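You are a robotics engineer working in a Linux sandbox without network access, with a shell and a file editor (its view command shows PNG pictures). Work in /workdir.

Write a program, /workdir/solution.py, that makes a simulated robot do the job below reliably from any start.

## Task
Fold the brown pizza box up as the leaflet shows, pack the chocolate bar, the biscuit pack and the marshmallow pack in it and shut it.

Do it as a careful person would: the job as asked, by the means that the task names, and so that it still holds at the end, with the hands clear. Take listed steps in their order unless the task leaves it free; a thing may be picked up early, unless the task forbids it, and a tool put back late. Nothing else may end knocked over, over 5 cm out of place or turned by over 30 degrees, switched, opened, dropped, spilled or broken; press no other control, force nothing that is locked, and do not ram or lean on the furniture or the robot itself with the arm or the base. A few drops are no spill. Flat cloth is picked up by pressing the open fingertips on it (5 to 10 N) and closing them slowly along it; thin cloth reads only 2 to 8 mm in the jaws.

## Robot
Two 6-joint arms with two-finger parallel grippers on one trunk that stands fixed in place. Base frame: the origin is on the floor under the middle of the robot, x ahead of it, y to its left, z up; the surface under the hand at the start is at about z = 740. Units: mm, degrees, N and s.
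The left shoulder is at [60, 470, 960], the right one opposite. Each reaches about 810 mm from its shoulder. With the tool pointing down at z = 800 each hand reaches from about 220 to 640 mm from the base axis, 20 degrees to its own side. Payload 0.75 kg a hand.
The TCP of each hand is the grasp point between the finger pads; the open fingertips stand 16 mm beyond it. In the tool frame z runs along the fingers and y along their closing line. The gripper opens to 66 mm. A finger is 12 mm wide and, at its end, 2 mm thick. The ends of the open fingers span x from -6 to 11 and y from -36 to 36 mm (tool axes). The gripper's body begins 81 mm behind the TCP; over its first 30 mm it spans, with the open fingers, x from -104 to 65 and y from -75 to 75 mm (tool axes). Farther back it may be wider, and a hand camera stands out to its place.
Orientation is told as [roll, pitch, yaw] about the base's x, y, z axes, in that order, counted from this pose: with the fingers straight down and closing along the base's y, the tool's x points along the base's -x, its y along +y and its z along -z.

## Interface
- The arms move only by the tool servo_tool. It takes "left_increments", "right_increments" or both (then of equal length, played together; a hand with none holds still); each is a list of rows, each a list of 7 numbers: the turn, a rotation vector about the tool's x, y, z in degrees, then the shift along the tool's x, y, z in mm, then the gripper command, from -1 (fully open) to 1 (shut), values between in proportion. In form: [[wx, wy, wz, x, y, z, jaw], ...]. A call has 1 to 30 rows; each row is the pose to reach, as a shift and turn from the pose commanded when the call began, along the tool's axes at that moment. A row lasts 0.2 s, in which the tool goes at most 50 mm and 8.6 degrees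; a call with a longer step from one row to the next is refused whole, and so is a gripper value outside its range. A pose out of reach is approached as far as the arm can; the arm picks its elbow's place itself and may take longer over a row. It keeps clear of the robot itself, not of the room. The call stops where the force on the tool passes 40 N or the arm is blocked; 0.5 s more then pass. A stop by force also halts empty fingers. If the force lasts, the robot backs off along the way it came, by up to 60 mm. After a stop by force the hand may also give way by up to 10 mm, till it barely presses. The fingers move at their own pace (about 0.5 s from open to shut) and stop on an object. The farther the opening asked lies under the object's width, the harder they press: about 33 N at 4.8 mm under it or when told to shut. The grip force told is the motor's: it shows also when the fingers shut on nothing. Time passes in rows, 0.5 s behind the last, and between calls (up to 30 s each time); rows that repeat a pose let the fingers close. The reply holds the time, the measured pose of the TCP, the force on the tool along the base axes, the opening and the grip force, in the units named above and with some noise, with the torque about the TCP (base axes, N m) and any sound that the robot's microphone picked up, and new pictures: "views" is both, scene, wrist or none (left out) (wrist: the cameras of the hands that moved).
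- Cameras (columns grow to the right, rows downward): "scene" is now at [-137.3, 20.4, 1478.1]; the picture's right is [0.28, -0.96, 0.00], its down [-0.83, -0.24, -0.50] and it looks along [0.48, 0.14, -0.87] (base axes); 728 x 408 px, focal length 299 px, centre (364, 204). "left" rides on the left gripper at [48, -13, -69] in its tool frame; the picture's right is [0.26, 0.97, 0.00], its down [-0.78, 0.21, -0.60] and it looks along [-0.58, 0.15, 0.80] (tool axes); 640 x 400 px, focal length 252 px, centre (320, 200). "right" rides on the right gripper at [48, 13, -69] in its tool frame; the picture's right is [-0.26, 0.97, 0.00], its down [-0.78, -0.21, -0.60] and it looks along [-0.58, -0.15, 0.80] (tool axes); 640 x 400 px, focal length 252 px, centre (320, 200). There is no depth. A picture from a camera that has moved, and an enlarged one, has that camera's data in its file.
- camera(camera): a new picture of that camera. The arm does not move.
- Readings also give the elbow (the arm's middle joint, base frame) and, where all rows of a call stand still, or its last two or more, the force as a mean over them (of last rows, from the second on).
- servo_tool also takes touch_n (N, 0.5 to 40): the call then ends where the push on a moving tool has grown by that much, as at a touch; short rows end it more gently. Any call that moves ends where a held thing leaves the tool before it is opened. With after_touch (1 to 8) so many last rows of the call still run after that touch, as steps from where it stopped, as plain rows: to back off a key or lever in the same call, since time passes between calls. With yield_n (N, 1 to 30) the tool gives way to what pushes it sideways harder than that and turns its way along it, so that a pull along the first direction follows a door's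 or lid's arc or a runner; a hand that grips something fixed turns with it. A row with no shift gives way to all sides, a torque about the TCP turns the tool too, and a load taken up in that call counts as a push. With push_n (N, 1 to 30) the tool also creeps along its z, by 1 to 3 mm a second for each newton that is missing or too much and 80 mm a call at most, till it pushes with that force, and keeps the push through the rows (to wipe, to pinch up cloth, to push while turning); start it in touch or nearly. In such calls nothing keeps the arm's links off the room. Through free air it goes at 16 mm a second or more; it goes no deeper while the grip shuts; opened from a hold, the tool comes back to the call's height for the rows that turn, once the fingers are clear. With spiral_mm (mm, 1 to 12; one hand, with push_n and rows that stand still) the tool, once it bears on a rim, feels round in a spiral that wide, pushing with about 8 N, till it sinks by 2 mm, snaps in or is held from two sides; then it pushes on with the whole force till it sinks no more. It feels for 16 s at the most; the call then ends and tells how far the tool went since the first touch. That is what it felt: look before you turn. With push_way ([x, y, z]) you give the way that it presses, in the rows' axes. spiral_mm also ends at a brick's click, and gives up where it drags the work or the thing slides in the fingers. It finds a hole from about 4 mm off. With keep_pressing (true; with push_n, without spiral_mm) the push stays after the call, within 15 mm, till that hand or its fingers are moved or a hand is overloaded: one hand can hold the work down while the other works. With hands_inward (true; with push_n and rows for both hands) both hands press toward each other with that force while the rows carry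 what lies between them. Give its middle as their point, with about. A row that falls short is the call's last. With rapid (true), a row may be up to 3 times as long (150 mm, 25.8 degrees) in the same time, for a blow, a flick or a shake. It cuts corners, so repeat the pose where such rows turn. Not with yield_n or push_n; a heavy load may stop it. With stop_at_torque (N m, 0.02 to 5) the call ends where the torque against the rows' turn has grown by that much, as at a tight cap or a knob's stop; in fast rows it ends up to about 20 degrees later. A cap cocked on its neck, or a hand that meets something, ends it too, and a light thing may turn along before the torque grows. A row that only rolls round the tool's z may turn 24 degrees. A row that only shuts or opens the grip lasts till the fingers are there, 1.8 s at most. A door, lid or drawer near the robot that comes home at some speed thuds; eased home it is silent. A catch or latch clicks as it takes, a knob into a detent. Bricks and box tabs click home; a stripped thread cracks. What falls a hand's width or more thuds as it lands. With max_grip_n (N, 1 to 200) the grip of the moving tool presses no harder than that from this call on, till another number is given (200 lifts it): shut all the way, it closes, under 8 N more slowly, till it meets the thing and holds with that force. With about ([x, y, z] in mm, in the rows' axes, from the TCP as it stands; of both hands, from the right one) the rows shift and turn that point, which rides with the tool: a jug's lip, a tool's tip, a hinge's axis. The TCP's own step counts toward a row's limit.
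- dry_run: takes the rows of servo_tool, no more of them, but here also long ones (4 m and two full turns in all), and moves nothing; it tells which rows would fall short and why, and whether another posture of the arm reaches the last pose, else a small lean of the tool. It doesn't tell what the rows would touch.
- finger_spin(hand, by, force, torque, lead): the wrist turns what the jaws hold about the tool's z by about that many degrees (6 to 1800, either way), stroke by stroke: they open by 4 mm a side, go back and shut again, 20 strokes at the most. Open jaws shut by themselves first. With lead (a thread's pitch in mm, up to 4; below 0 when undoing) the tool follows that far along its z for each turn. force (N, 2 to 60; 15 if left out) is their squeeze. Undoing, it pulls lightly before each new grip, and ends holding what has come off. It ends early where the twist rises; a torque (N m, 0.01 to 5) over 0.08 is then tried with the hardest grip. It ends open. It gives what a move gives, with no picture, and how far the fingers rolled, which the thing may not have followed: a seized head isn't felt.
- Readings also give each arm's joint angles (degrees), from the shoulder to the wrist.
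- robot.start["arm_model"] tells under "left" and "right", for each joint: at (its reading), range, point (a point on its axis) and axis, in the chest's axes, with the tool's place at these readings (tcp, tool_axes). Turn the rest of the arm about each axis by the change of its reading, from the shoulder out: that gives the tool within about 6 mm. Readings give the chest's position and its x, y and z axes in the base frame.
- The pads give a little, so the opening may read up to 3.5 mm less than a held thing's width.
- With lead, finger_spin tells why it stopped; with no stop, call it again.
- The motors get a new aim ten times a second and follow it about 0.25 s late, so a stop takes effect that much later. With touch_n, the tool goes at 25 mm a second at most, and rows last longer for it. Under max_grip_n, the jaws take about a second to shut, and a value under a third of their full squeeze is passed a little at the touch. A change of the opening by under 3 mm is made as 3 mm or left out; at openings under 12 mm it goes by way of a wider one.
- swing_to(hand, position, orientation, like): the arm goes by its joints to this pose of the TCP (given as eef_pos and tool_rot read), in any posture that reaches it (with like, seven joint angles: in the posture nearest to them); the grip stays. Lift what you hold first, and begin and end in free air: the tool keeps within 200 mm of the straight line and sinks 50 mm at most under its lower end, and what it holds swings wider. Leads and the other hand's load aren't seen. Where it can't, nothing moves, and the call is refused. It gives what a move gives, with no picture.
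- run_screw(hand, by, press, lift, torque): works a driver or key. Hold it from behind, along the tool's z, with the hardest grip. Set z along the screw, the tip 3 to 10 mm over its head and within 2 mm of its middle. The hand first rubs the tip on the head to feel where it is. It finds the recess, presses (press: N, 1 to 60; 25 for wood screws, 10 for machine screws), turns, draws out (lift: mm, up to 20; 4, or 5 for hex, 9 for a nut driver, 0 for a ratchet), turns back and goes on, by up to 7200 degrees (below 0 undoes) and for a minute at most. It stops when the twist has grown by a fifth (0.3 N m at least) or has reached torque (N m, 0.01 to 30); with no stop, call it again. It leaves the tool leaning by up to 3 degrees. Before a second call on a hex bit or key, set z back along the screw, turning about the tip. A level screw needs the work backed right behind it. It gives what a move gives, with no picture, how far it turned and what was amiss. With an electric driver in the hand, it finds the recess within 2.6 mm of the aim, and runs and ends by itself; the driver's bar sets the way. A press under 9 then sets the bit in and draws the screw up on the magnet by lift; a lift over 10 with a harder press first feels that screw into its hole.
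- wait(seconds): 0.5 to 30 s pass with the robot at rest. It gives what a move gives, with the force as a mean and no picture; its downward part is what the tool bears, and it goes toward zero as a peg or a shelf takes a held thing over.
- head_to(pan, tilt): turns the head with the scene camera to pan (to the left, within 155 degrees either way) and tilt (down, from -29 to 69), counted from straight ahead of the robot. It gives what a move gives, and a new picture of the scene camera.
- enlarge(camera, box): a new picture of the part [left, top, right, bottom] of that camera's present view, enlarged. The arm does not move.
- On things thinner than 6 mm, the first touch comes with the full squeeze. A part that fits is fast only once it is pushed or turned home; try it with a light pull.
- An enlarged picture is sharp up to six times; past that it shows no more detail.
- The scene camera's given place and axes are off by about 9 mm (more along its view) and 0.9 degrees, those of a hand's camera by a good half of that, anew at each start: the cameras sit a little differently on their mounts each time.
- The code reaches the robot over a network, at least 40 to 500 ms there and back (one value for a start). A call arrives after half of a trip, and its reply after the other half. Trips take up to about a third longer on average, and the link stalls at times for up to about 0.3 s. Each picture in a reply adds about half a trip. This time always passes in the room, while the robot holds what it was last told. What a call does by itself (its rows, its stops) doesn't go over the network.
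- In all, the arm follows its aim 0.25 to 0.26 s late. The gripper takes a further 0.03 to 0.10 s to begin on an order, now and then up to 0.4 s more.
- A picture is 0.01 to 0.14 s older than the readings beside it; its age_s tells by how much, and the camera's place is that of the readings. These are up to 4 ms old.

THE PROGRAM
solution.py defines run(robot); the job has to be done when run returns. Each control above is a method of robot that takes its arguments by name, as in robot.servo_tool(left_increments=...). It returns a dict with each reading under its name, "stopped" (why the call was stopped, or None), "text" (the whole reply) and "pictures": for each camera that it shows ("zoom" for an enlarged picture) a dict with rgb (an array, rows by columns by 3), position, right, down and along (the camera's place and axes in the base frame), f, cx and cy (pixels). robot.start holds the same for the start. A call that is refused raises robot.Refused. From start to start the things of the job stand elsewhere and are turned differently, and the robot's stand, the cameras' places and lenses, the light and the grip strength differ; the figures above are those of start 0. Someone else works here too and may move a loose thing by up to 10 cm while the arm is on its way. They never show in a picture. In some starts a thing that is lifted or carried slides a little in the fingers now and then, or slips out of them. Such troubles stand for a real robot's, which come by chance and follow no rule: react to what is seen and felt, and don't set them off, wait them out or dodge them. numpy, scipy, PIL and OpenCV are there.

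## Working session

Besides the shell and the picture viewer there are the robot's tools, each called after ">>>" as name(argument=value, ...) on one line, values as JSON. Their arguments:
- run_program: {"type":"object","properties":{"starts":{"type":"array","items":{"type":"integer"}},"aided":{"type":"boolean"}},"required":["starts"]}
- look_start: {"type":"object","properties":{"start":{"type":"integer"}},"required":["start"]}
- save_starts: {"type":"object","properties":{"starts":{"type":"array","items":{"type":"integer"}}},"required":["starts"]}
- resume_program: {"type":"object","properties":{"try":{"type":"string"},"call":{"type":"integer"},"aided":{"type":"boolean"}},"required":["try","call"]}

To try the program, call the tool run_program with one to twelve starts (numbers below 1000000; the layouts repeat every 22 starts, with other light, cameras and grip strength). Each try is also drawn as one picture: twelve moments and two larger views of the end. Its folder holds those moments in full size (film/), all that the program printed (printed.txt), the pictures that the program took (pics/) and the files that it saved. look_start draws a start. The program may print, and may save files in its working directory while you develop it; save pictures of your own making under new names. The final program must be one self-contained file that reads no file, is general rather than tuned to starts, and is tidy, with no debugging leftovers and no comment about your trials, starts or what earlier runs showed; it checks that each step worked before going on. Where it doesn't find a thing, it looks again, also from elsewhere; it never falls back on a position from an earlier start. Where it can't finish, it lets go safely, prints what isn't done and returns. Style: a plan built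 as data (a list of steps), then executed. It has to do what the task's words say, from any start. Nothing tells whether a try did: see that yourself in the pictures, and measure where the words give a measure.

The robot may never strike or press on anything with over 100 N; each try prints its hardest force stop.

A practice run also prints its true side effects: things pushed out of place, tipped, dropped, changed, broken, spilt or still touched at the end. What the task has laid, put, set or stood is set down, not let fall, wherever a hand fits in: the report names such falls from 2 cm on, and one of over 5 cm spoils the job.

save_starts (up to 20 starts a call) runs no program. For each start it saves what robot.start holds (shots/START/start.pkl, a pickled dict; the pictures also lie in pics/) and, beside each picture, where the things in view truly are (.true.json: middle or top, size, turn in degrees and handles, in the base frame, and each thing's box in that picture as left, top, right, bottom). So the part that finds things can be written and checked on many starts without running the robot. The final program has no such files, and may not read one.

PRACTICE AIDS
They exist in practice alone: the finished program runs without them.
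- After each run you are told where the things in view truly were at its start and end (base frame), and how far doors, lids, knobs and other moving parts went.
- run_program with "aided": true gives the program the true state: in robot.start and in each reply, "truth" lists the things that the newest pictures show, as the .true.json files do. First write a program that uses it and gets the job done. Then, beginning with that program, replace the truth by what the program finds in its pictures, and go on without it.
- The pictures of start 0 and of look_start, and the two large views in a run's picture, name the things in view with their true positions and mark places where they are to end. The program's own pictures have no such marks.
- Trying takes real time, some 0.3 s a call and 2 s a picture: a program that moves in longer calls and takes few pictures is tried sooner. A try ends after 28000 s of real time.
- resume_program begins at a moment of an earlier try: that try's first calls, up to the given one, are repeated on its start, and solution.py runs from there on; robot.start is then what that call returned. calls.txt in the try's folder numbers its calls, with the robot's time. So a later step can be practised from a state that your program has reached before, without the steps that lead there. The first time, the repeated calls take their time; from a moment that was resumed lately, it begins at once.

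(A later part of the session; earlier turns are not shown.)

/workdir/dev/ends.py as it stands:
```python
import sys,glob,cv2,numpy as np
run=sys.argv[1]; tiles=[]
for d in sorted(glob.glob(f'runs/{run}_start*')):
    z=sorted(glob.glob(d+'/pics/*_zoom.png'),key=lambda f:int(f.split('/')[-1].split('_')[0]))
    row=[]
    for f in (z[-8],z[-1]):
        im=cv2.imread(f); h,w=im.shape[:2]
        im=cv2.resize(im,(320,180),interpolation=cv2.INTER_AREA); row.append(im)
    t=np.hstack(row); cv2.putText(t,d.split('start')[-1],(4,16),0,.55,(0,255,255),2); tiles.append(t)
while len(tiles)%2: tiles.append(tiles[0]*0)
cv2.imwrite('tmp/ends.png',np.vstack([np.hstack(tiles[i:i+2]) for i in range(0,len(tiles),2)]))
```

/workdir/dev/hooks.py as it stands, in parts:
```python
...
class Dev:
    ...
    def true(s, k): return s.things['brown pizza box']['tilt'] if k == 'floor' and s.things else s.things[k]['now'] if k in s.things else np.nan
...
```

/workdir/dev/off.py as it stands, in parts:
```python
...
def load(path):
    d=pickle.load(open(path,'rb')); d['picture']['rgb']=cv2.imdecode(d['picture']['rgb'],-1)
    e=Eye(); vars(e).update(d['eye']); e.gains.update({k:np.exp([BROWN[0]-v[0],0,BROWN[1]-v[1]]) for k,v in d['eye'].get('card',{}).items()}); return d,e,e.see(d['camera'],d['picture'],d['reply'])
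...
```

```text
truly, at the start (base frame, mm): brown pizza box middle [403.0, -93.0, 741.0], turned 165.0 degrees; chocolate bar middle [339.0, 286.0, 748.0], turned -125.0 degrees; brown pizza box inside top [403.0, -95.0, 743.0], turned 165.0 degrees; biscuit pack middle [578.0, 252.0, 751.0], turned 89.0 degrees; marshmallow pack middle [480.0, 368.0, 751.0], turned 14.0 degrees; brown pizza box right side middle [290.0, -62.0, 741.0], turned to 0.0 degrees (shut 90.0, open 0.0); brown pizza box right front ear middle [323.0, 56.0, 741.0], turned to -0.0 degrees (shut 90.0, open 0.0); brown pizza box front wall middle [436.0, 24.0, 741.0], turned to -0.0 degrees (shut 90.0, open 0.0); brown pizza box wall top middle [443.0, 52.0, 741.0], turned to -0.0 degrees (shut 90.0, open 0.0); brown pizza box inner wall middle [451.0, 80.0, 741.0], turned to 0.0 degrees (shut 90.0, open 0.0); brown pizza box right back ear middle [258.0, -180.0, 741.0], turned to 0.0 degrees (shut 90.0, open 0.0); brown pizza box back wall middle [371.0, -211.0, 741.0], turned to -0.0 degrees (shut 90.0, open 0.0); brown pizza box left side middle [516.0, -124.0, 741.0], turned to 0.0 degrees (shut 90.0, open 0.0); brown pizza box left front ear middle [549.0, -6.0, 741.0], turned to -0.0 degrees (shut 90.0, open 0.0); brown pizza box left back ear middle [484.0, -242.0, 741.0], turned to 0.0 degrees (shut 90.0, open 0.0); brown pizza box right lid wing middle [236.0, -299.0, 741.0], turned to 0.0 degrees (shut 90.0, open 0.0)
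truly, at the end (base frame, mm): brown pizza box middle [427.0, -39.0, 741.0], turned -180.0 degrees; chocolate bar middle [482.0, -44.0, 751.0], turned -88.0 degrees; biscuit pack middle [438.0, -47.0, 754.0], turned 89.0 degrees; marshmallow pack middle [385.0, -44.0, 754.0], turned 90.0 degrees; brown pizza box wall top middle [427.0, 55.0, 793.0], turned to 88.5 degrees (shut 90.0, open 0.0); brown pizza box back wall middle [428.0, -137.0, 767.0], turned to 87.6 degrees (shut 90.0, open 0.0); brown pizza box front wall middle [427.0, 58.0, 767.0], turned to 89.4 degrees (shut 90.0, open 0.0); brown pizza box inner wall middle [427.0, 51.0, 768.0], turned to 90.7 degrees (shut 90.0, open 0.0); brown pizza box lid flap middle [427.0, 46.0, 772.0], turned to 87.3 degrees (shut 90.0, open 0.0); brown pizza box left back ear middle [491.0, -132.0, 767.0], turned to 89.4 degrees (shut 90.0, open 0.0)
truly, parts that move: brown pizza box right side turns from 90 (shut) to 0 (open) degrees: 0 at the start, 0 to 160 on the way, 89.1 at the end; brown pizza box right front ear turns from 90 (shut) to 0 (open) degrees: -0 at the start, -69.7 to 148.5 on the way, 89.6 at the end; brown pizza box front wall turns from 90 (shut) to 0 (open) degrees: -0 at the start, -0.1 to 90.6 on the way, 89.4 at the end; brown pizza box wall top turns from 90 (shut) to 0 (open) degrees: -0 at the start, -0 to 90 on the way, 88.5 at the end; brown pizza box inner wall turns from 90 (shut) to 0 (open) degrees: 0 at the start, -0.1 to 122 on the way, 90.7 at the end; brown pizza box right back ear turns from 90 (shut) to 0 (open) degrees: 0 at the start, -70 to 152 on the way, 89.5 at the end; brown pizza box back wall turns from 90 (shut) to 0 (open) degrees: -0 at the start, -2.2 to 90.5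 on the way, 87.6 at the end; brown pizza box left side turns from 90 (shut) to 0 (open) degrees: 0 at the start, 0 to 149.9 on the way, 89.5 at the end
The box is folded, packed and shut.

start 481: the program ran to its end; ended at 1437 s after 533 calls; force stops 0; side effects: none; picture: runs/116_start481/film.png
truly, at the start (base frame, mm): brown pizza box middle [412.0, -27.0, 741.0], turned 146.0 degrees; chocolate bar middle [323.0, 265.0, 748.0], turned 82.0 degrees; brown pizza box inside top [411.0, -28.0, 743.0], turned 146.0 degrees; biscuit pack middle [432.0, 344.0, 751.0], turned -48.0 degrees; marshmallow pack middle [599.0, 239.0, 751.0], turned 146.0 degrees; brown pizza box right front ear middle [383.0, 140.0, 741.0], turned to -0.0 degrees (shut 90.0, open 0.0); brown pizza box back wall middle [344.0, -128.0, 741.0], turned to -0.0 degrees (shut 90.0, open 0.0); brown pizza box right side middle [315.0, 38.0, 741.0], turned to -0.0 degrees (shut 90.0, open 0.0); brown pizza box right back ear middle [247.0, -63.0, 741.0], turned to 0.0 degrees (shut 90.0, open 0.0); brown pizza box left side middle [509.0, -92.0, 741.0], turned to 0.0 degrees (shut 90.0, open 0.0); brown pizza box left back ear middle [441.0, -193.0, 741.0], turned to 0.0 degrees (shut 90.0, open 0.0); brown pizza box front wall middle [480.0, 75.0, 741.0], turned to -0.0 degrees (shut 90.0, open 0.0); brown pizza box lid middle [279.0, -226.0, 741.0], turned to -0.0 degrees (shut 90.0, open 0.0); brown pizza box inner wall middle [512.0, 122.0, 741.0], turned to 0.0 degrees (shut 90.0, open 0.0); brown pizza box right lid wing middle [188.0, -169.0, 741.0], turned to 0.0 degrees (shut 90.0, open 0.0); brown pizza box wall top middle [496.0, 99.0, 741.0], turned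 to -0.0 degrees (shut 90.0, open 0.0)
truly, at the end (base frame, mm): brown pizza box middle [428.0, -41.0, 741.0], turned 180.0 degrees; chocolate bar middle [478.0, -45.0, 751.0], turned 90.0 degrees; biscuit pack middle [437.0, -45.0, 754.0], turned 90.0 degrees; marshmallow pack middle [384.0, -45.0, 754.0], turned 90.0 degrees; brown pizza box right back ear middle [364.0, -134.0, 767.0], turned to 89.4 degrees (shut 90.0, open 0.0); brown pizza box back wall middle [427.0, -139.0, 767.0], turned to 87.6 degrees (shut 90.0, open 0.0); brown pizza box wall top middle [429.0, 52.0, 793.0], turned to 90.2 degrees (shut 90.0, open 0.0); brown pizza box front wall middle [429.0, 56.0, 767.0], turned to 89.4 degrees (shut 90.0, open 0.0); brown pizza box inner wall middle [429.0, 49.0, 767.0], turned to 89.0 degrees (shut 90.0, open 0.0); brown pizza box lid flap middle [429.0, 44.0, 770.0], turned to 86.8 degrees (shut 90.0, open 0.0); brown pizza box left back ear middle [491.0, -135.0, 767.0], turned to 89.4 degrees (shut 90.0, open 0.0)
truly, parts that move: brown pizza box right front ear turns from 90 (shut) to 0 (open) degrees: -0 at the start, -69.4 to 149.9 on the way, 89.6 at the end; brown pizza box back wall turns from 90 (shut) to 0 (open) degrees: -0 at the start, -2.2 to 90.5 on the way, 87.6 at the end; brown pizza box right side turns from 90 (shut) to 0 (open) degrees: -0 at the start, -0 to 159.7 on the way, 89.2 at the end; brown pizza box right back ear turns from 90 (shut) to 0 (open) degrees: 0 at the start, -69.8 to 150.1 on the way, 89.4 at the end; brown pizza box left side turns from 90 (shut) to 0 (open) degrees: 0 at the start, 0 to 158.9 on the way, 89.7 at the end; brown pizza box left back ear turns from 90 (shut) to 0 (open) degrees: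 0 at the start, -64.6 to 152.8 on the way, 89.4 at the end; brown pizza box front wall turns from 90 (shut) to 0 (open) degrees: -0 at the start, -0.1 to 90.6 on the way, 89.4 at the end; brown pizza box lid turns from 90 (shut) to 0 (open) degrees: -0 at the start, -3 to 92.9 on the way, 92.9 at the end
The box is folded, packed and shut.

start 482: the program ran to its end; ended at 1669 s after 693 calls; force stops 0; side effects: none; picture: runs/116_start482/film.png
truly, at the start (base frame, mm): brown pizza box middle [461.0, 6.0, 741.0], turned 160.0 degrees; chocolate bar middle [343.0, 274.0, 748.0], turned -79.0 degrees; brown pizza box inside top [460.0, 4.0, 743.0], turned 160.0 degrees; biscuit pack middle [470.0, 279.0, 751.0], turned -135.0 degrees; marshmallow pack middle [623.0, 298.0, 751.0], turned -165.0 degrees; brown pizza box right back ear middle [309.0, -69.0, 741.0], turned to 0.0 degrees (shut 90.0, open 0.0); brown pizza box right side middle [351.0, 46.0, 741.0], turned to -0.0 degrees (shut 90.0, open 0.0); brown pizza box right lid wing middle [278.0, -186.0, 741.0], turned to 0.0 degrees (shut 90.0, open 0.0); brown pizza box back wall middle [419.0, -109.0, 741.0], turned to -0.0 degrees (shut 90.0, open 0.0); brown pizza box lid middle [380.0, -219.0, 741.0], turned to -0.0 degrees (shut 90.0, open 0.0); brown pizza box right front ear middle [392.0, 161.0, 741.0], turned to -0.0 degrees (shut 90.0, open 0.0); brown pizza box inner wall middle [522.0, 175.0, 741.0], turned to 0.0 degrees (shut 90.0, open 0.0); brown pizza box wall top middle [512.0, 148.0, 741.0], turned to 0.0 degrees (shut 90.0, open 0.0); brown pizza box left back ear middle [529.0, -148.0, 741.0], turned to 0.0 degrees (shut 90.0, open 0.0); brown pizza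 box front wall middle [502.0, 121.0, 741.0], turned to -0.0 degrees (shut 90.0, open 0.0); brown pizza box left side middle [571.0, -34.0, 741.0], turned to 0.0 degrees (shut 90.0, open 0.0)
truly, at the end (base frame, mm): brown pizza box middle [424.0, -37.0, 741.0], turned 179.0 degrees; chocolate bar middle [477.0, -43.0, 751.0], turned -91.0 degrees; biscuit pack middle [433.0, -43.0, 754.0], turned -91.0 degrees; marshmallow pack middle [379.0, -41.0, 754.0], turned 88.0 degrees; brown pizza box right back ear middle [358.0, -129.0, 767.0], turned to 89.4 degrees (shut 90.0, open 0.0); brown pizza box back wall middle [421.0, -135.0, 767.0], turned to 87.5 degrees (shut 90.0, open 0.0); brown pizza box wall top middle [426.0, 56.0, 793.0], turned to 88.5 degrees (shut 90.0, open 0.0); brown pizza box front wall middle [426.0, 59.0, 767.0], turned to 89.4 degrees (shut 90.0, open 0.0); brown pizza box inner wall middle [426.0, 52.0, 768.0], turned to 90.7 degrees (shut 90.0, open 0.0); brown pizza box lid flap middle [426.0, 48.0, 773.0], turned to 87.5 degrees (shut 90.0, open 0.0); brown pizza box left back ear middle [484.0, -132.0, 767.0], turned to 89.4 degrees (shut 90.0, open 0.0)
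truly, parts that move: brown pizza box right back ear turns from 90 (shut) to 0 (open) degrees: 0 at the start, -71.6 to 152.5 on the way, 89.4 at the end; brown pizza box right side turns from 90 (shut) to 0 (open) degrees: -0 at the start, -0 to 160.4 on the way, 89.1 at the end; brown pizza box right lid wing turns from 90 (shut) to 0 (open) degrees: 0 at the start, 0 to 161.7 on the way, 96.2 at the end; brown pizza box back wall turns from 90 (shut) to 0 (open) degrees: -0 at the start, -2.3 to 90.5 on the way, 87.5 at the end; brown pizza box lid turns from 90 (shut) to 0 (open) degrees: -0 at the start, -4.8 to 92.1 on the way, 92.1 at the end; brown pizza box right front ear turns from 90 (shut) to 0 (open) degrees: -0 at the start, -71.2 to 149.4 on the way, 89.6 at the end; brown pizza box inner wall turns from 90 (shut) to 0 (open) degrees: 0 at the start, -0.1 to 122.3 on the way, 90.7 at the end; brown pizza box wall top turns from 90 (shut) to 0 (open) degrees: 0 at the start, -1.6 to 90.1 on the way, 88.5 at the end
raise the front wall: the front wall does not stay up
The box is folded, packed and shut.

start 483: the program ran to its end; ended at 1381 s after 529 calls; force stops 0; side effects: none; picture: runs/116_start483/film.png
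truly, at the start (base frame, mm): brown pizza box middle [443.0, -88.0, 741.0], turned -159.0 degrees; chocolate bar middle [395.0, 243.0, 748.0], turned 85.0 degrees; brown pizza box inside top [443.0, -89.0, 743.0], turned -159.0 degrees; biscuit pack middle [465.0, 300.0, 751.0], turned -87.0 degrees; marshmallow pack middle [670.0, 276.0, 751.0], turned 84.0 degrees; brown pizza box right front ear middle [289.0, -15.0, 741.0], turned to -0.0 degrees (shut 90.0, open 0.0); brown pizza box right side middle [333.0, -130.0, 741.0], turned to 0.0 degrees (shut 90.0, open 0.0); brown pizza box front wall middle [399.0, 26.0, 741.0], turned to -0.0 degrees (shut 90.0, open 0.0); brown pizza box wall top middle [388.0, 53.0, 741.0], turned to -0.0 degrees (shut 90.0, open 0.0); brown pizza box inner wall middle [378.0, 80.0, 741.0], turned to 0.0 degrees (shut 90.0, open 0.0); brown pizza box right back ear middle [377.0, -243.0, 741.0], turned to 0.0 degrees (shut 90.0, open 0.0); brown pizza box back wall middle [486.0, -202.0, 741.0], turned to -0.0 degrees (shut 90.0, open 0.0); brown pizza box left front ear middle [508.0, 68.0, 741.0], turned to -0.0 degrees (shut 90.0, open 0.0); brown pizza box left side middle [552.0, -46.0, 741.0], turned to 0.0 degrees (shut 90.0, open 0.0); brown pizza box right lid wing middle [430.0, -353.0, 741.0], turned to 0.0 degrees (shut 90.0, open 0.0); brown pizza box left back ear middle [595.0, -160.0, 741.0], turned to 0.0 degrees (shut 90.0, open 0.0)
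truly, at the end (base frame, mm): brown pizza box middle [426.0, -42.0, 741.0], turned 179.0 degrees; chocolate bar middle [481.0, -43.0, 751.0], turned 91.0 degrees; biscuit pack middle [436.0, -45.0, 754.0], turned -92.0 degrees; marshmallow pack middle [382.0, -37.0, 754.0], turned 90.0 degrees; brown pizza box back wall middle [424.0, -140.0, 767.0], turned to 87.6 degrees (shut 90.0, open 0.0); brown pizza box wall top middle [427.0, 51.0, 793.0], turned to 89.0 degrees (shut 90.0, open 0.0); brown pizza box front wall middle [427.0, 55.0, 767.0], turned to 89.4 degrees (shut 90.0, open 0.0); brown pizza box inner wall middle [427.0, 48.0, 768.0], turned to 90.2 degrees (shut 90.0, open 0.0); brown pizza box lid flap middle [427.0, 43.0, 770.0], turned to 86.8 degrees (shut 90.0, open 0.0)
truly, parts that move: brown pizza box right front ear turns from 90 (shut) to 0 (open) degrees: -0 at the start, -71 to 149.2 on the way, 89.6 at the end; brown pizza box right side turns from 90 (shut) to 0 (open) degrees: 0 at the start, 0 to 160.3 on the way, 89.1 at the end; brown pizza box front wall turns from 90 (shut) to 0 (open) degrees: -0 at the start, -0.1 to 90.6 on the way, 89.4 at the end; brown pizza box wall top turns from 90 (shut) to 0 (open) degrees: -0 at the start, -1.4 to 90.6 on the way, 89 at the end; brown pizza box inner wall turns from 90 (shut) to 0 (open) degrees: 0 at the start, -0.1 to 126.7 on the way, 90.2 at the end; brown pizza box right back ear turns from 90 (shut) to 0 (open) degrees: 0 at the start, -71.4 to 151.2 on the way, 89.5 at the end; brown pizza box back wall turns from 90 (shut) to 0 (open) degrees: -0 at the start, -2.2 to 90.5 on the way, 87.6 at the end; brown pizza box left front ear turns from 90 (shut) to 0 (open) degrees: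 -0 at the start, -70.2 to 153.2 on the way, 89.6 at the end
fold the left wing: the left wing does not stay upright
The box is folded, packed and shut.

start 484: the program ran to its end; ended at 1335 s after 563 calls; force stops 0; side effects: none; picture: runs/116_start484/film.png
truly, at the start (base frame, mm): brown pizza box middle [374.0, -32.0, 741.0], turned 157.0 degrees; chocolate bar middle [315.0, 269.0, 748.0], turned -56.0 degrees; brown pizza box inside top [373.0, -34.0, 743.0], turned 157.0 degrees; biscuit pack middle [423.0, 298.0, 751.0], turned -69.0 degrees; marshmallow pack middle [528.0, 349.0, 751.0], turned 77.0 degrees; brown pizza box right side middle [266.0, 13.0, 741.0], turned to -0.0 degrees (shut 90.0, open 0.0); brown pizza box back wall middle [326.0, -145.0, 741.0], turned to -0.0 degrees (shut 90.0, open 0.0); brown pizza box left side middle [482.0, -78.0, 741.0], turned to 0.0 degrees (shut 90.0, open 0.0); brown pizza box front wall middle [422.0, 80.0, 741.0], turned to -0.0 degrees (shut 90.0, open 0.0); brown pizza box right back ear middle [219.0, -99.0, 741.0], turned to 0.0 degrees (shut 90.0, open 0.0); brown pizza box wall top middle [433.0, 107.0, 741.0], turned to 0.0 degrees (shut 90.0, open 0.0); brown pizza box left back ear middle [434.0, -190.0, 741.0], turned to 0.0 degrees (shut 90.0, open 0.0); brown pizza box right front ear middle [314.0, 126.0, 741.0], turned to -0.0 degrees (shut 90.0, open 0.0); brown pizza box left front ear middle [529.0, 35.0, 741.0], turned to -0.0 degrees (shut 90.0, open 0.0); brown pizza box inner wall middle [444.0, 133.0, 741.0], turned to 0.0 degrees (shut 90.0, open 0.0); brown pizza box lid middle [281.0, -253.0, 741.0], turned to -0.0 degrees (shut 90.0, open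 0.0)
truly, at the end (base frame, mm): brown pizza box middle [430.0, -38.0, 741.0], turned 178.0 degrees; chocolate bar middle [481.0, -46.0, 751.0], turned 89.0 degrees; biscuit pack middle [439.0, -43.0, 754.0], turned 89.0 degrees; marshmallow pack middle [387.0, -40.0, 754.0], turned 88.0 degrees; brown pizza box wall top middle [433.0, 55.0, 793.0], turned to 87.6 degrees (shut 90.0, open 0.0); brown pizza box back wall middle [427.0, -136.0, 767.0], turned to 87.5 degrees (shut 90.0, open 0.0); brown pizza box front wall middle [433.0, 58.0, 767.0], turned to 89.4 degrees (shut 90.0, open 0.0); brown pizza box inner wall middle [433.0, 51.0, 768.0], turned to 91.5 degrees (shut 90.0, open 0.0); brown pizza box lid flap middle [433.0, 47.0, 772.0], turned to 87.4 degrees (shut 90.0, open 0.0)
truly, parts that move: brown pizza box right side turns from 90 (shut) to 0 (open) degrees: -0 at the start, -0 to 159.7 on the way, 89.2 at the end; brown pizza box back wall turns from 90 (shut) to 0 (open) degrees: -0 at the start, -2.2 to 90.5 on the way, 87.5 at the end; brown pizza box left side turns from 90 (shut) to 0 (open) degrees: 0 at the start, 0 to 159.6 on the way, 89.2 at the end; brown pizza box front wall turns from 90 (shut) to 0 (open) degrees: -0 at the start, -0.1 to 90.6 on the way, 89.4 at the end; brown pizza box right back ear turns from 90 (shut) to 0 (open) degrees: 0 at the start, -69.7 to 151.3 on the way, 89.4 at the end; brown pizza box wall top turns from 90 (shut) to 0 (open) degrees: 0 at the start, -0.6 to 89.2 on the way, 87.6 at the end; brown pizza box left back ear turns from 90 (shut) to 0 (open) degrees: 0 at the start, -67.2 to 152.4 on the way, 89.4 at the end; brown pizza box right front ear turns from 90 (shut) to 0 (open) degrees: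 -0 at the start, -69.3 to 149 on the way, 89.6 at the end
The box is folded, packed and shut.

start 485: the program ran to its end; ended at 1358 s after 472 calls; force stops 0; side effects: none; picture: runs/116_start485/film.png
truly, at the start (base frame, mm): brown pizza box middle [362.0, -20.0, 741.0], turned -177.0 degrees; chocolate bar middle [323.0, 336.0, 748.0], turned 59.0 degrees; brown pizza box inside top [362.0, -21.0, 743.0], turned -177.0 degrees; biscuit pack middle [520.0, 216.0, 751.0], turned 3.0 degrees; marshmallow pack middle [592.0, 326.0, 751.0], turned 46.0 degrees; brown pizza box back wall middle [368.0, -142.0, 741.0], turned to -0.0 degrees (shut 90.0, open 0.0); brown pizza box right side middle [245.0, -25.0, 741.0], turned to 0.0 degrees (shut 90.0, open 0.0); brown pizza box left side middle [479.0, -15.0, 741.0], turned to 0.0 degrees (shut 90.0, open 0.0); brown pizza box right back ear middle [251.0, -147.0, 741.0], turned to 0.0 degrees (shut 90.0, open 0.0); brown pizza box front wall middle [357.0, 102.0, 741.0], turned to -0.0 degrees (shut 90.0, open 0.0); brown pizza box left back ear middle [484.0, -136.0, 741.0], turned to 0.0 degrees (shut 90.0, open 0.0); brown pizza box wall top middle [355.0, 131.0, 741.0], turned to 0.0 degrees (shut 90.0, open 0.0); brown pizza box right front ear middle [240.0, 97.0, 741.0], turned to -0.0 degrees (shut 90.0, open 0.0); brown pizza box left front ear middle [473.0, 108.0, 741.0], turned to -0.0 degrees (shut 90.0, open 0.0); brown pizza box inner wall middle [354.0, 160.0, 741.0], turned to 0.0 degrees (shut 90.0, open 0.0); brown pizza box lid middle [373.0, -259.0, 741.0], turned to -0.0 degrees (shut 90.0, open 0.0)
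truly, at the end (base frame, mm): brown pizza box middle [428.0, -44.0, 741.0], turned 179.0 degrees; chocolate bar middle [479.0, -51.0, 751.0], turned 88.0 degrees; biscuit pack middle [438.0, -50.0, 754.0], turned 88.0 degrees; marshmallow pack middle [385.0, -51.0, 754.0], turned -90.0 degrees; brown pizza box wall top middle [429.0, 50.0, 793.0], turned to 89.0 degrees (shut 90.0, open 0.0); brown pizza box back wall middle [426.0, -141.0, 767.0], turned to 87.5 degrees (shut 90.0, open 0.0); brown pizza box front wall middle [429.0, 53.0, 767.0], turned to 89.4 degrees (shut 90.0, open 0.0); brown pizza box inner wall middle [429.0, 46.0, 768.0], turned to 90.2 degrees (shut 90.0, open 0.0); brown pizza box lid flap middle [429.0, 42.0, 772.0], turned to 87.5 degrees (shut 90.0, open 0.0); brown pizza box left back ear middle [489.0, -138.0, 767.0], turned to 89.5 degrees (shut 90.0, open 0.0)
truly, parts that move: brown pizza box back wall turns from 90 (shut) to 0 (open) degrees: -0 at the start, -2.2 to 90.5 on the way, 87.5 at the end; brown pizza box right side turns from 90 (shut) to 0 (open) degrees: 0 at the start, 0 to 160.4 on the way, 89.6 at the end; brown pizza box left side turns from 90 (shut) to 0 (open) degrees: 0 at the start, 0 to 158.2 on the way, 90.3 at the end; brown pizza box right back ear turns from 90 (shut) to 0 (open) degrees: 0 at the start, -72 to 151.9 on the way, 89.4 at the end; brown pizza box front wall turns from 90 (shut) to 0 (open) degrees: -0 at the start, -0.1 to 90.6 on the way, 89.4 at the end; brown pizza box left back ear turns from 90 (shut) to 0 (open) degrees: 0 at the start, -62.7 to 154.5 on the way, 89.5 at the end; brown pizza box wall top turns from 90 (shut) to 0 (open) degrees: 0 at the start, -0.5 to 90.5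 on the way, 89 at the end; brown pizza box right front ear turns from 90 (shut) to 0 (open) degrees: -0 at the start, -71.6 to 150.6 on the way, 89.6 at the end
pack the biscuit pack: the biscuit pack is no longer where it was
The box is folded, packed and shut.
```

```bash
cd /workdir && cmp solution.py tmp/solution_v13.py && cmp solution.py runs/116_start485/solution.py && echo same && python3 dev/ends.py 116 && for d in runs/115_start* runs/116_start*; do n=$(wc -l < $d/printed.txt); if [ $n -gt 1 ]; then echo "== $d"; cat $d/printed.txt; fi; done; head -5 runs/116_start475/calls.txt; grep -il "left the tool" runs/11[56]_start*/calls.txt
```

```text
same
== runs/115_start464
pack the marshmallow pack: a move ended early: stopped in row 8 (left hand): the held thing left the tool; the commanded pose is now the measured one
The box is folded, packed and shut.
== runs/115_start465
pack the chocolate bar: the chocolate bar is no longer where it was
The box is folded, packed and shut.
== runs/115_start468
pack the marshmallow pack: the marshmallow pack is no longer where it was
The box is folded, packed and shut.
== runs/116_start475
pack the marshmallow pack: a move ended early: stopped in row 15 (left hand): the held thing left the tool; the commanded pose is now the measured one
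The box is folded, packed and shut.
== runs/116_start482
raise the front wall: the front wall does not stay up
The box is folded, packed and shut.
== runs/116_start483
fold the left wing: the left wing does not stay upright
The box is folded, packed and shut.
== runs/116_start485
pack the biscuit pack: the biscuit pack is no longer where it was
The box is folded, packed and shut.
1 4.4 s servo_tool
2 5.5 s head_to
3 6.7 s head_to
4 7.5 s enlarge
5 11.0 s servo_tool
```

View /workdir/tmp/ends.png

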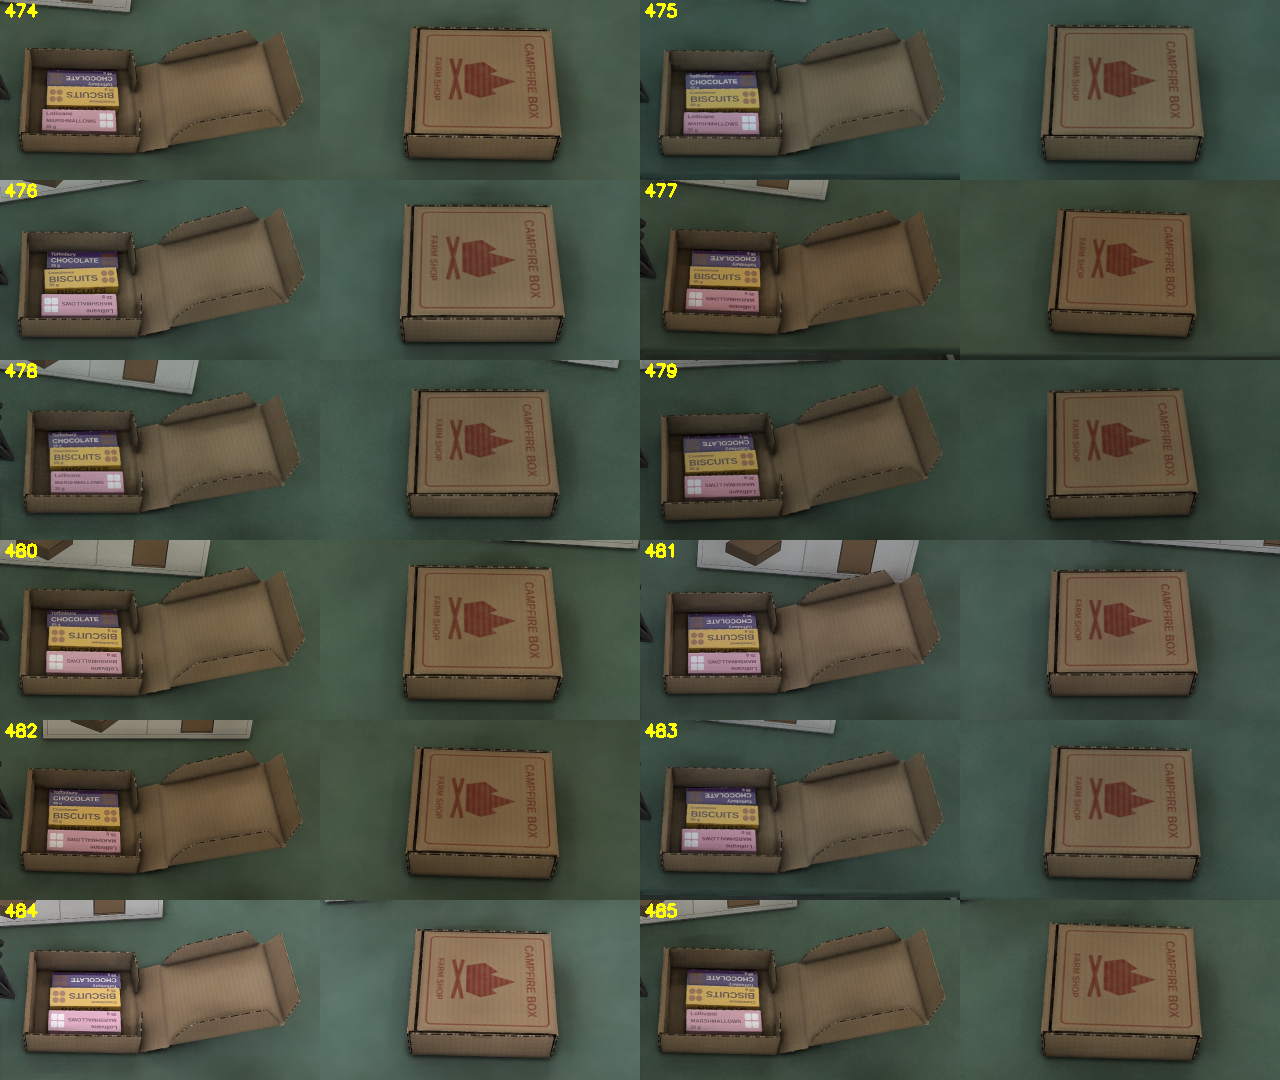

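```bash
cd /workdir && grep -nE "^import|^from|open\(|\.load\(|imread|imwrite|pickle|truth|DEV|TODO" solution.py; echo ---; grep -nE "print\(" solution.py; echo ---; python3 - <<'E'
import glob,json,re
for f in sorted(glob.glob('shots/*/pics/*.true.json'))+sorted(glob.glob('shots/*/*.true.json')):
    s=int(f.split('/')[1])
    if s%22!=8: continue
    d=json.load(open(f))
    it=d if isinstance(d,list) else next((v for v in d.values() if isinstance(v,list)),[])
    for t in it:
        if isinstance(t,dict) and 'leaflet' in json.dumps(t): print(f,json.dumps(t)[:260])
E
```

```text
6:import re
7:from itertools import product
9:import cv2
10:import numpy as np
11:from scipy.spatial.transform import Rotation
---
240:def footprint(hulls):
967:            taken = cv2.erode(footprint([hull for pose in way for hull in eye.box_hulls(pose)]), disc(3))
968:            taken |= cv2.dilate(footprint(eye.box_hulls(station)), disc(2))
970:            names = [name for name, (pose, fit) in found.items() if fit > .5 and (footprint([pack_hull(name, pose)]) & taken).any()]
1550:        box, inward = cv2.dilate(footprint(self.eye.box_hulls()), disc(5)), unit(np.r_[SHOULDER['left'][:2] - pose[:2], 0])
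1554:            return (footprint([swept]) & box).sum() + abs(veer) / 5
1818:            print(f'{words}: {trouble}')
1827:            print('Not done:', '; '.join(words for words, *_ in PLAN[k:]))
1829:    print('The box is folded, packed and shut.')
---
```

View /workdir/runs/115_start470/film.png

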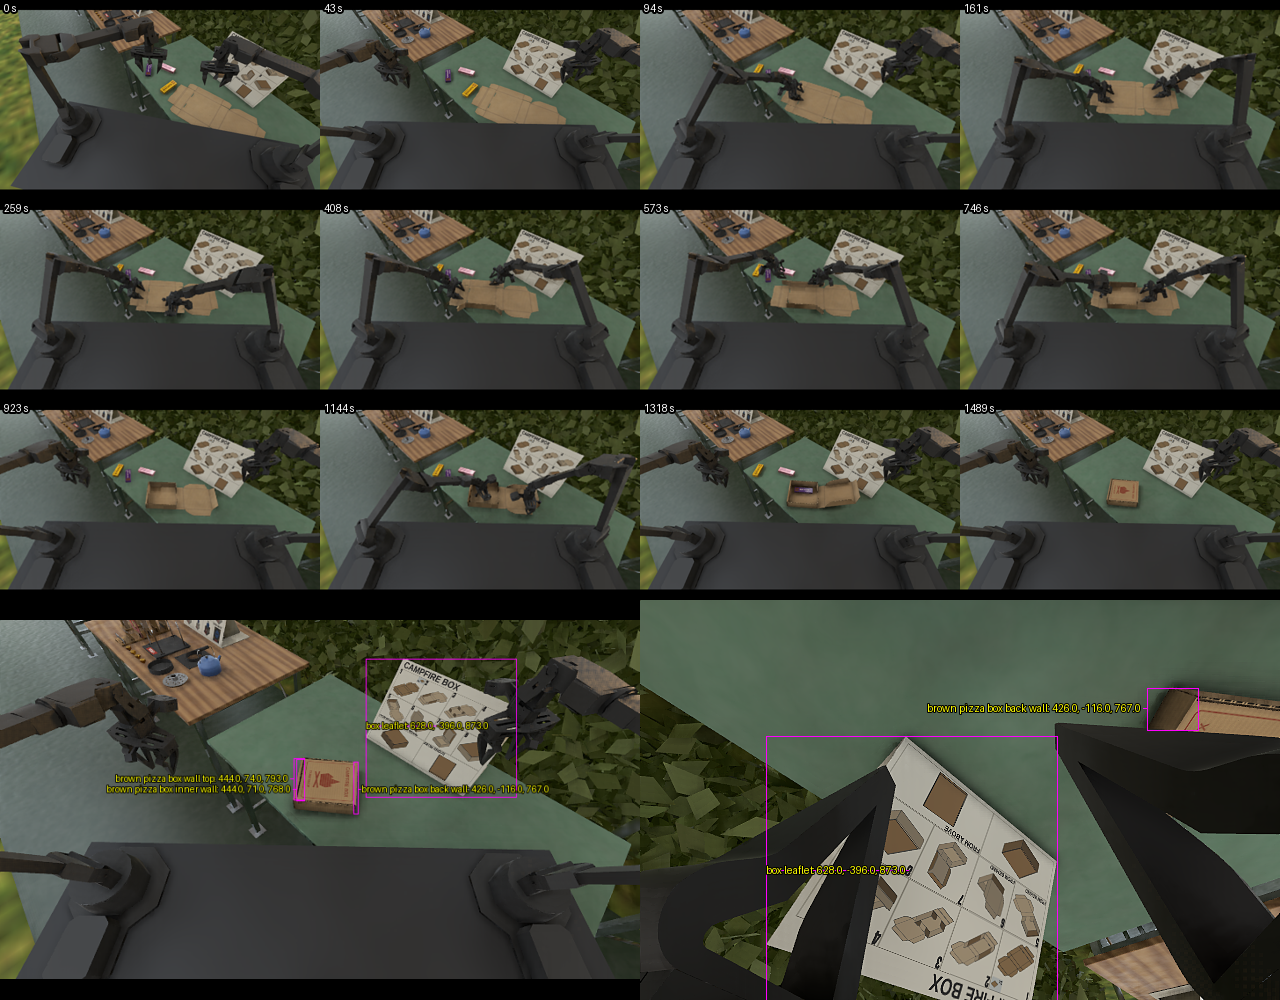

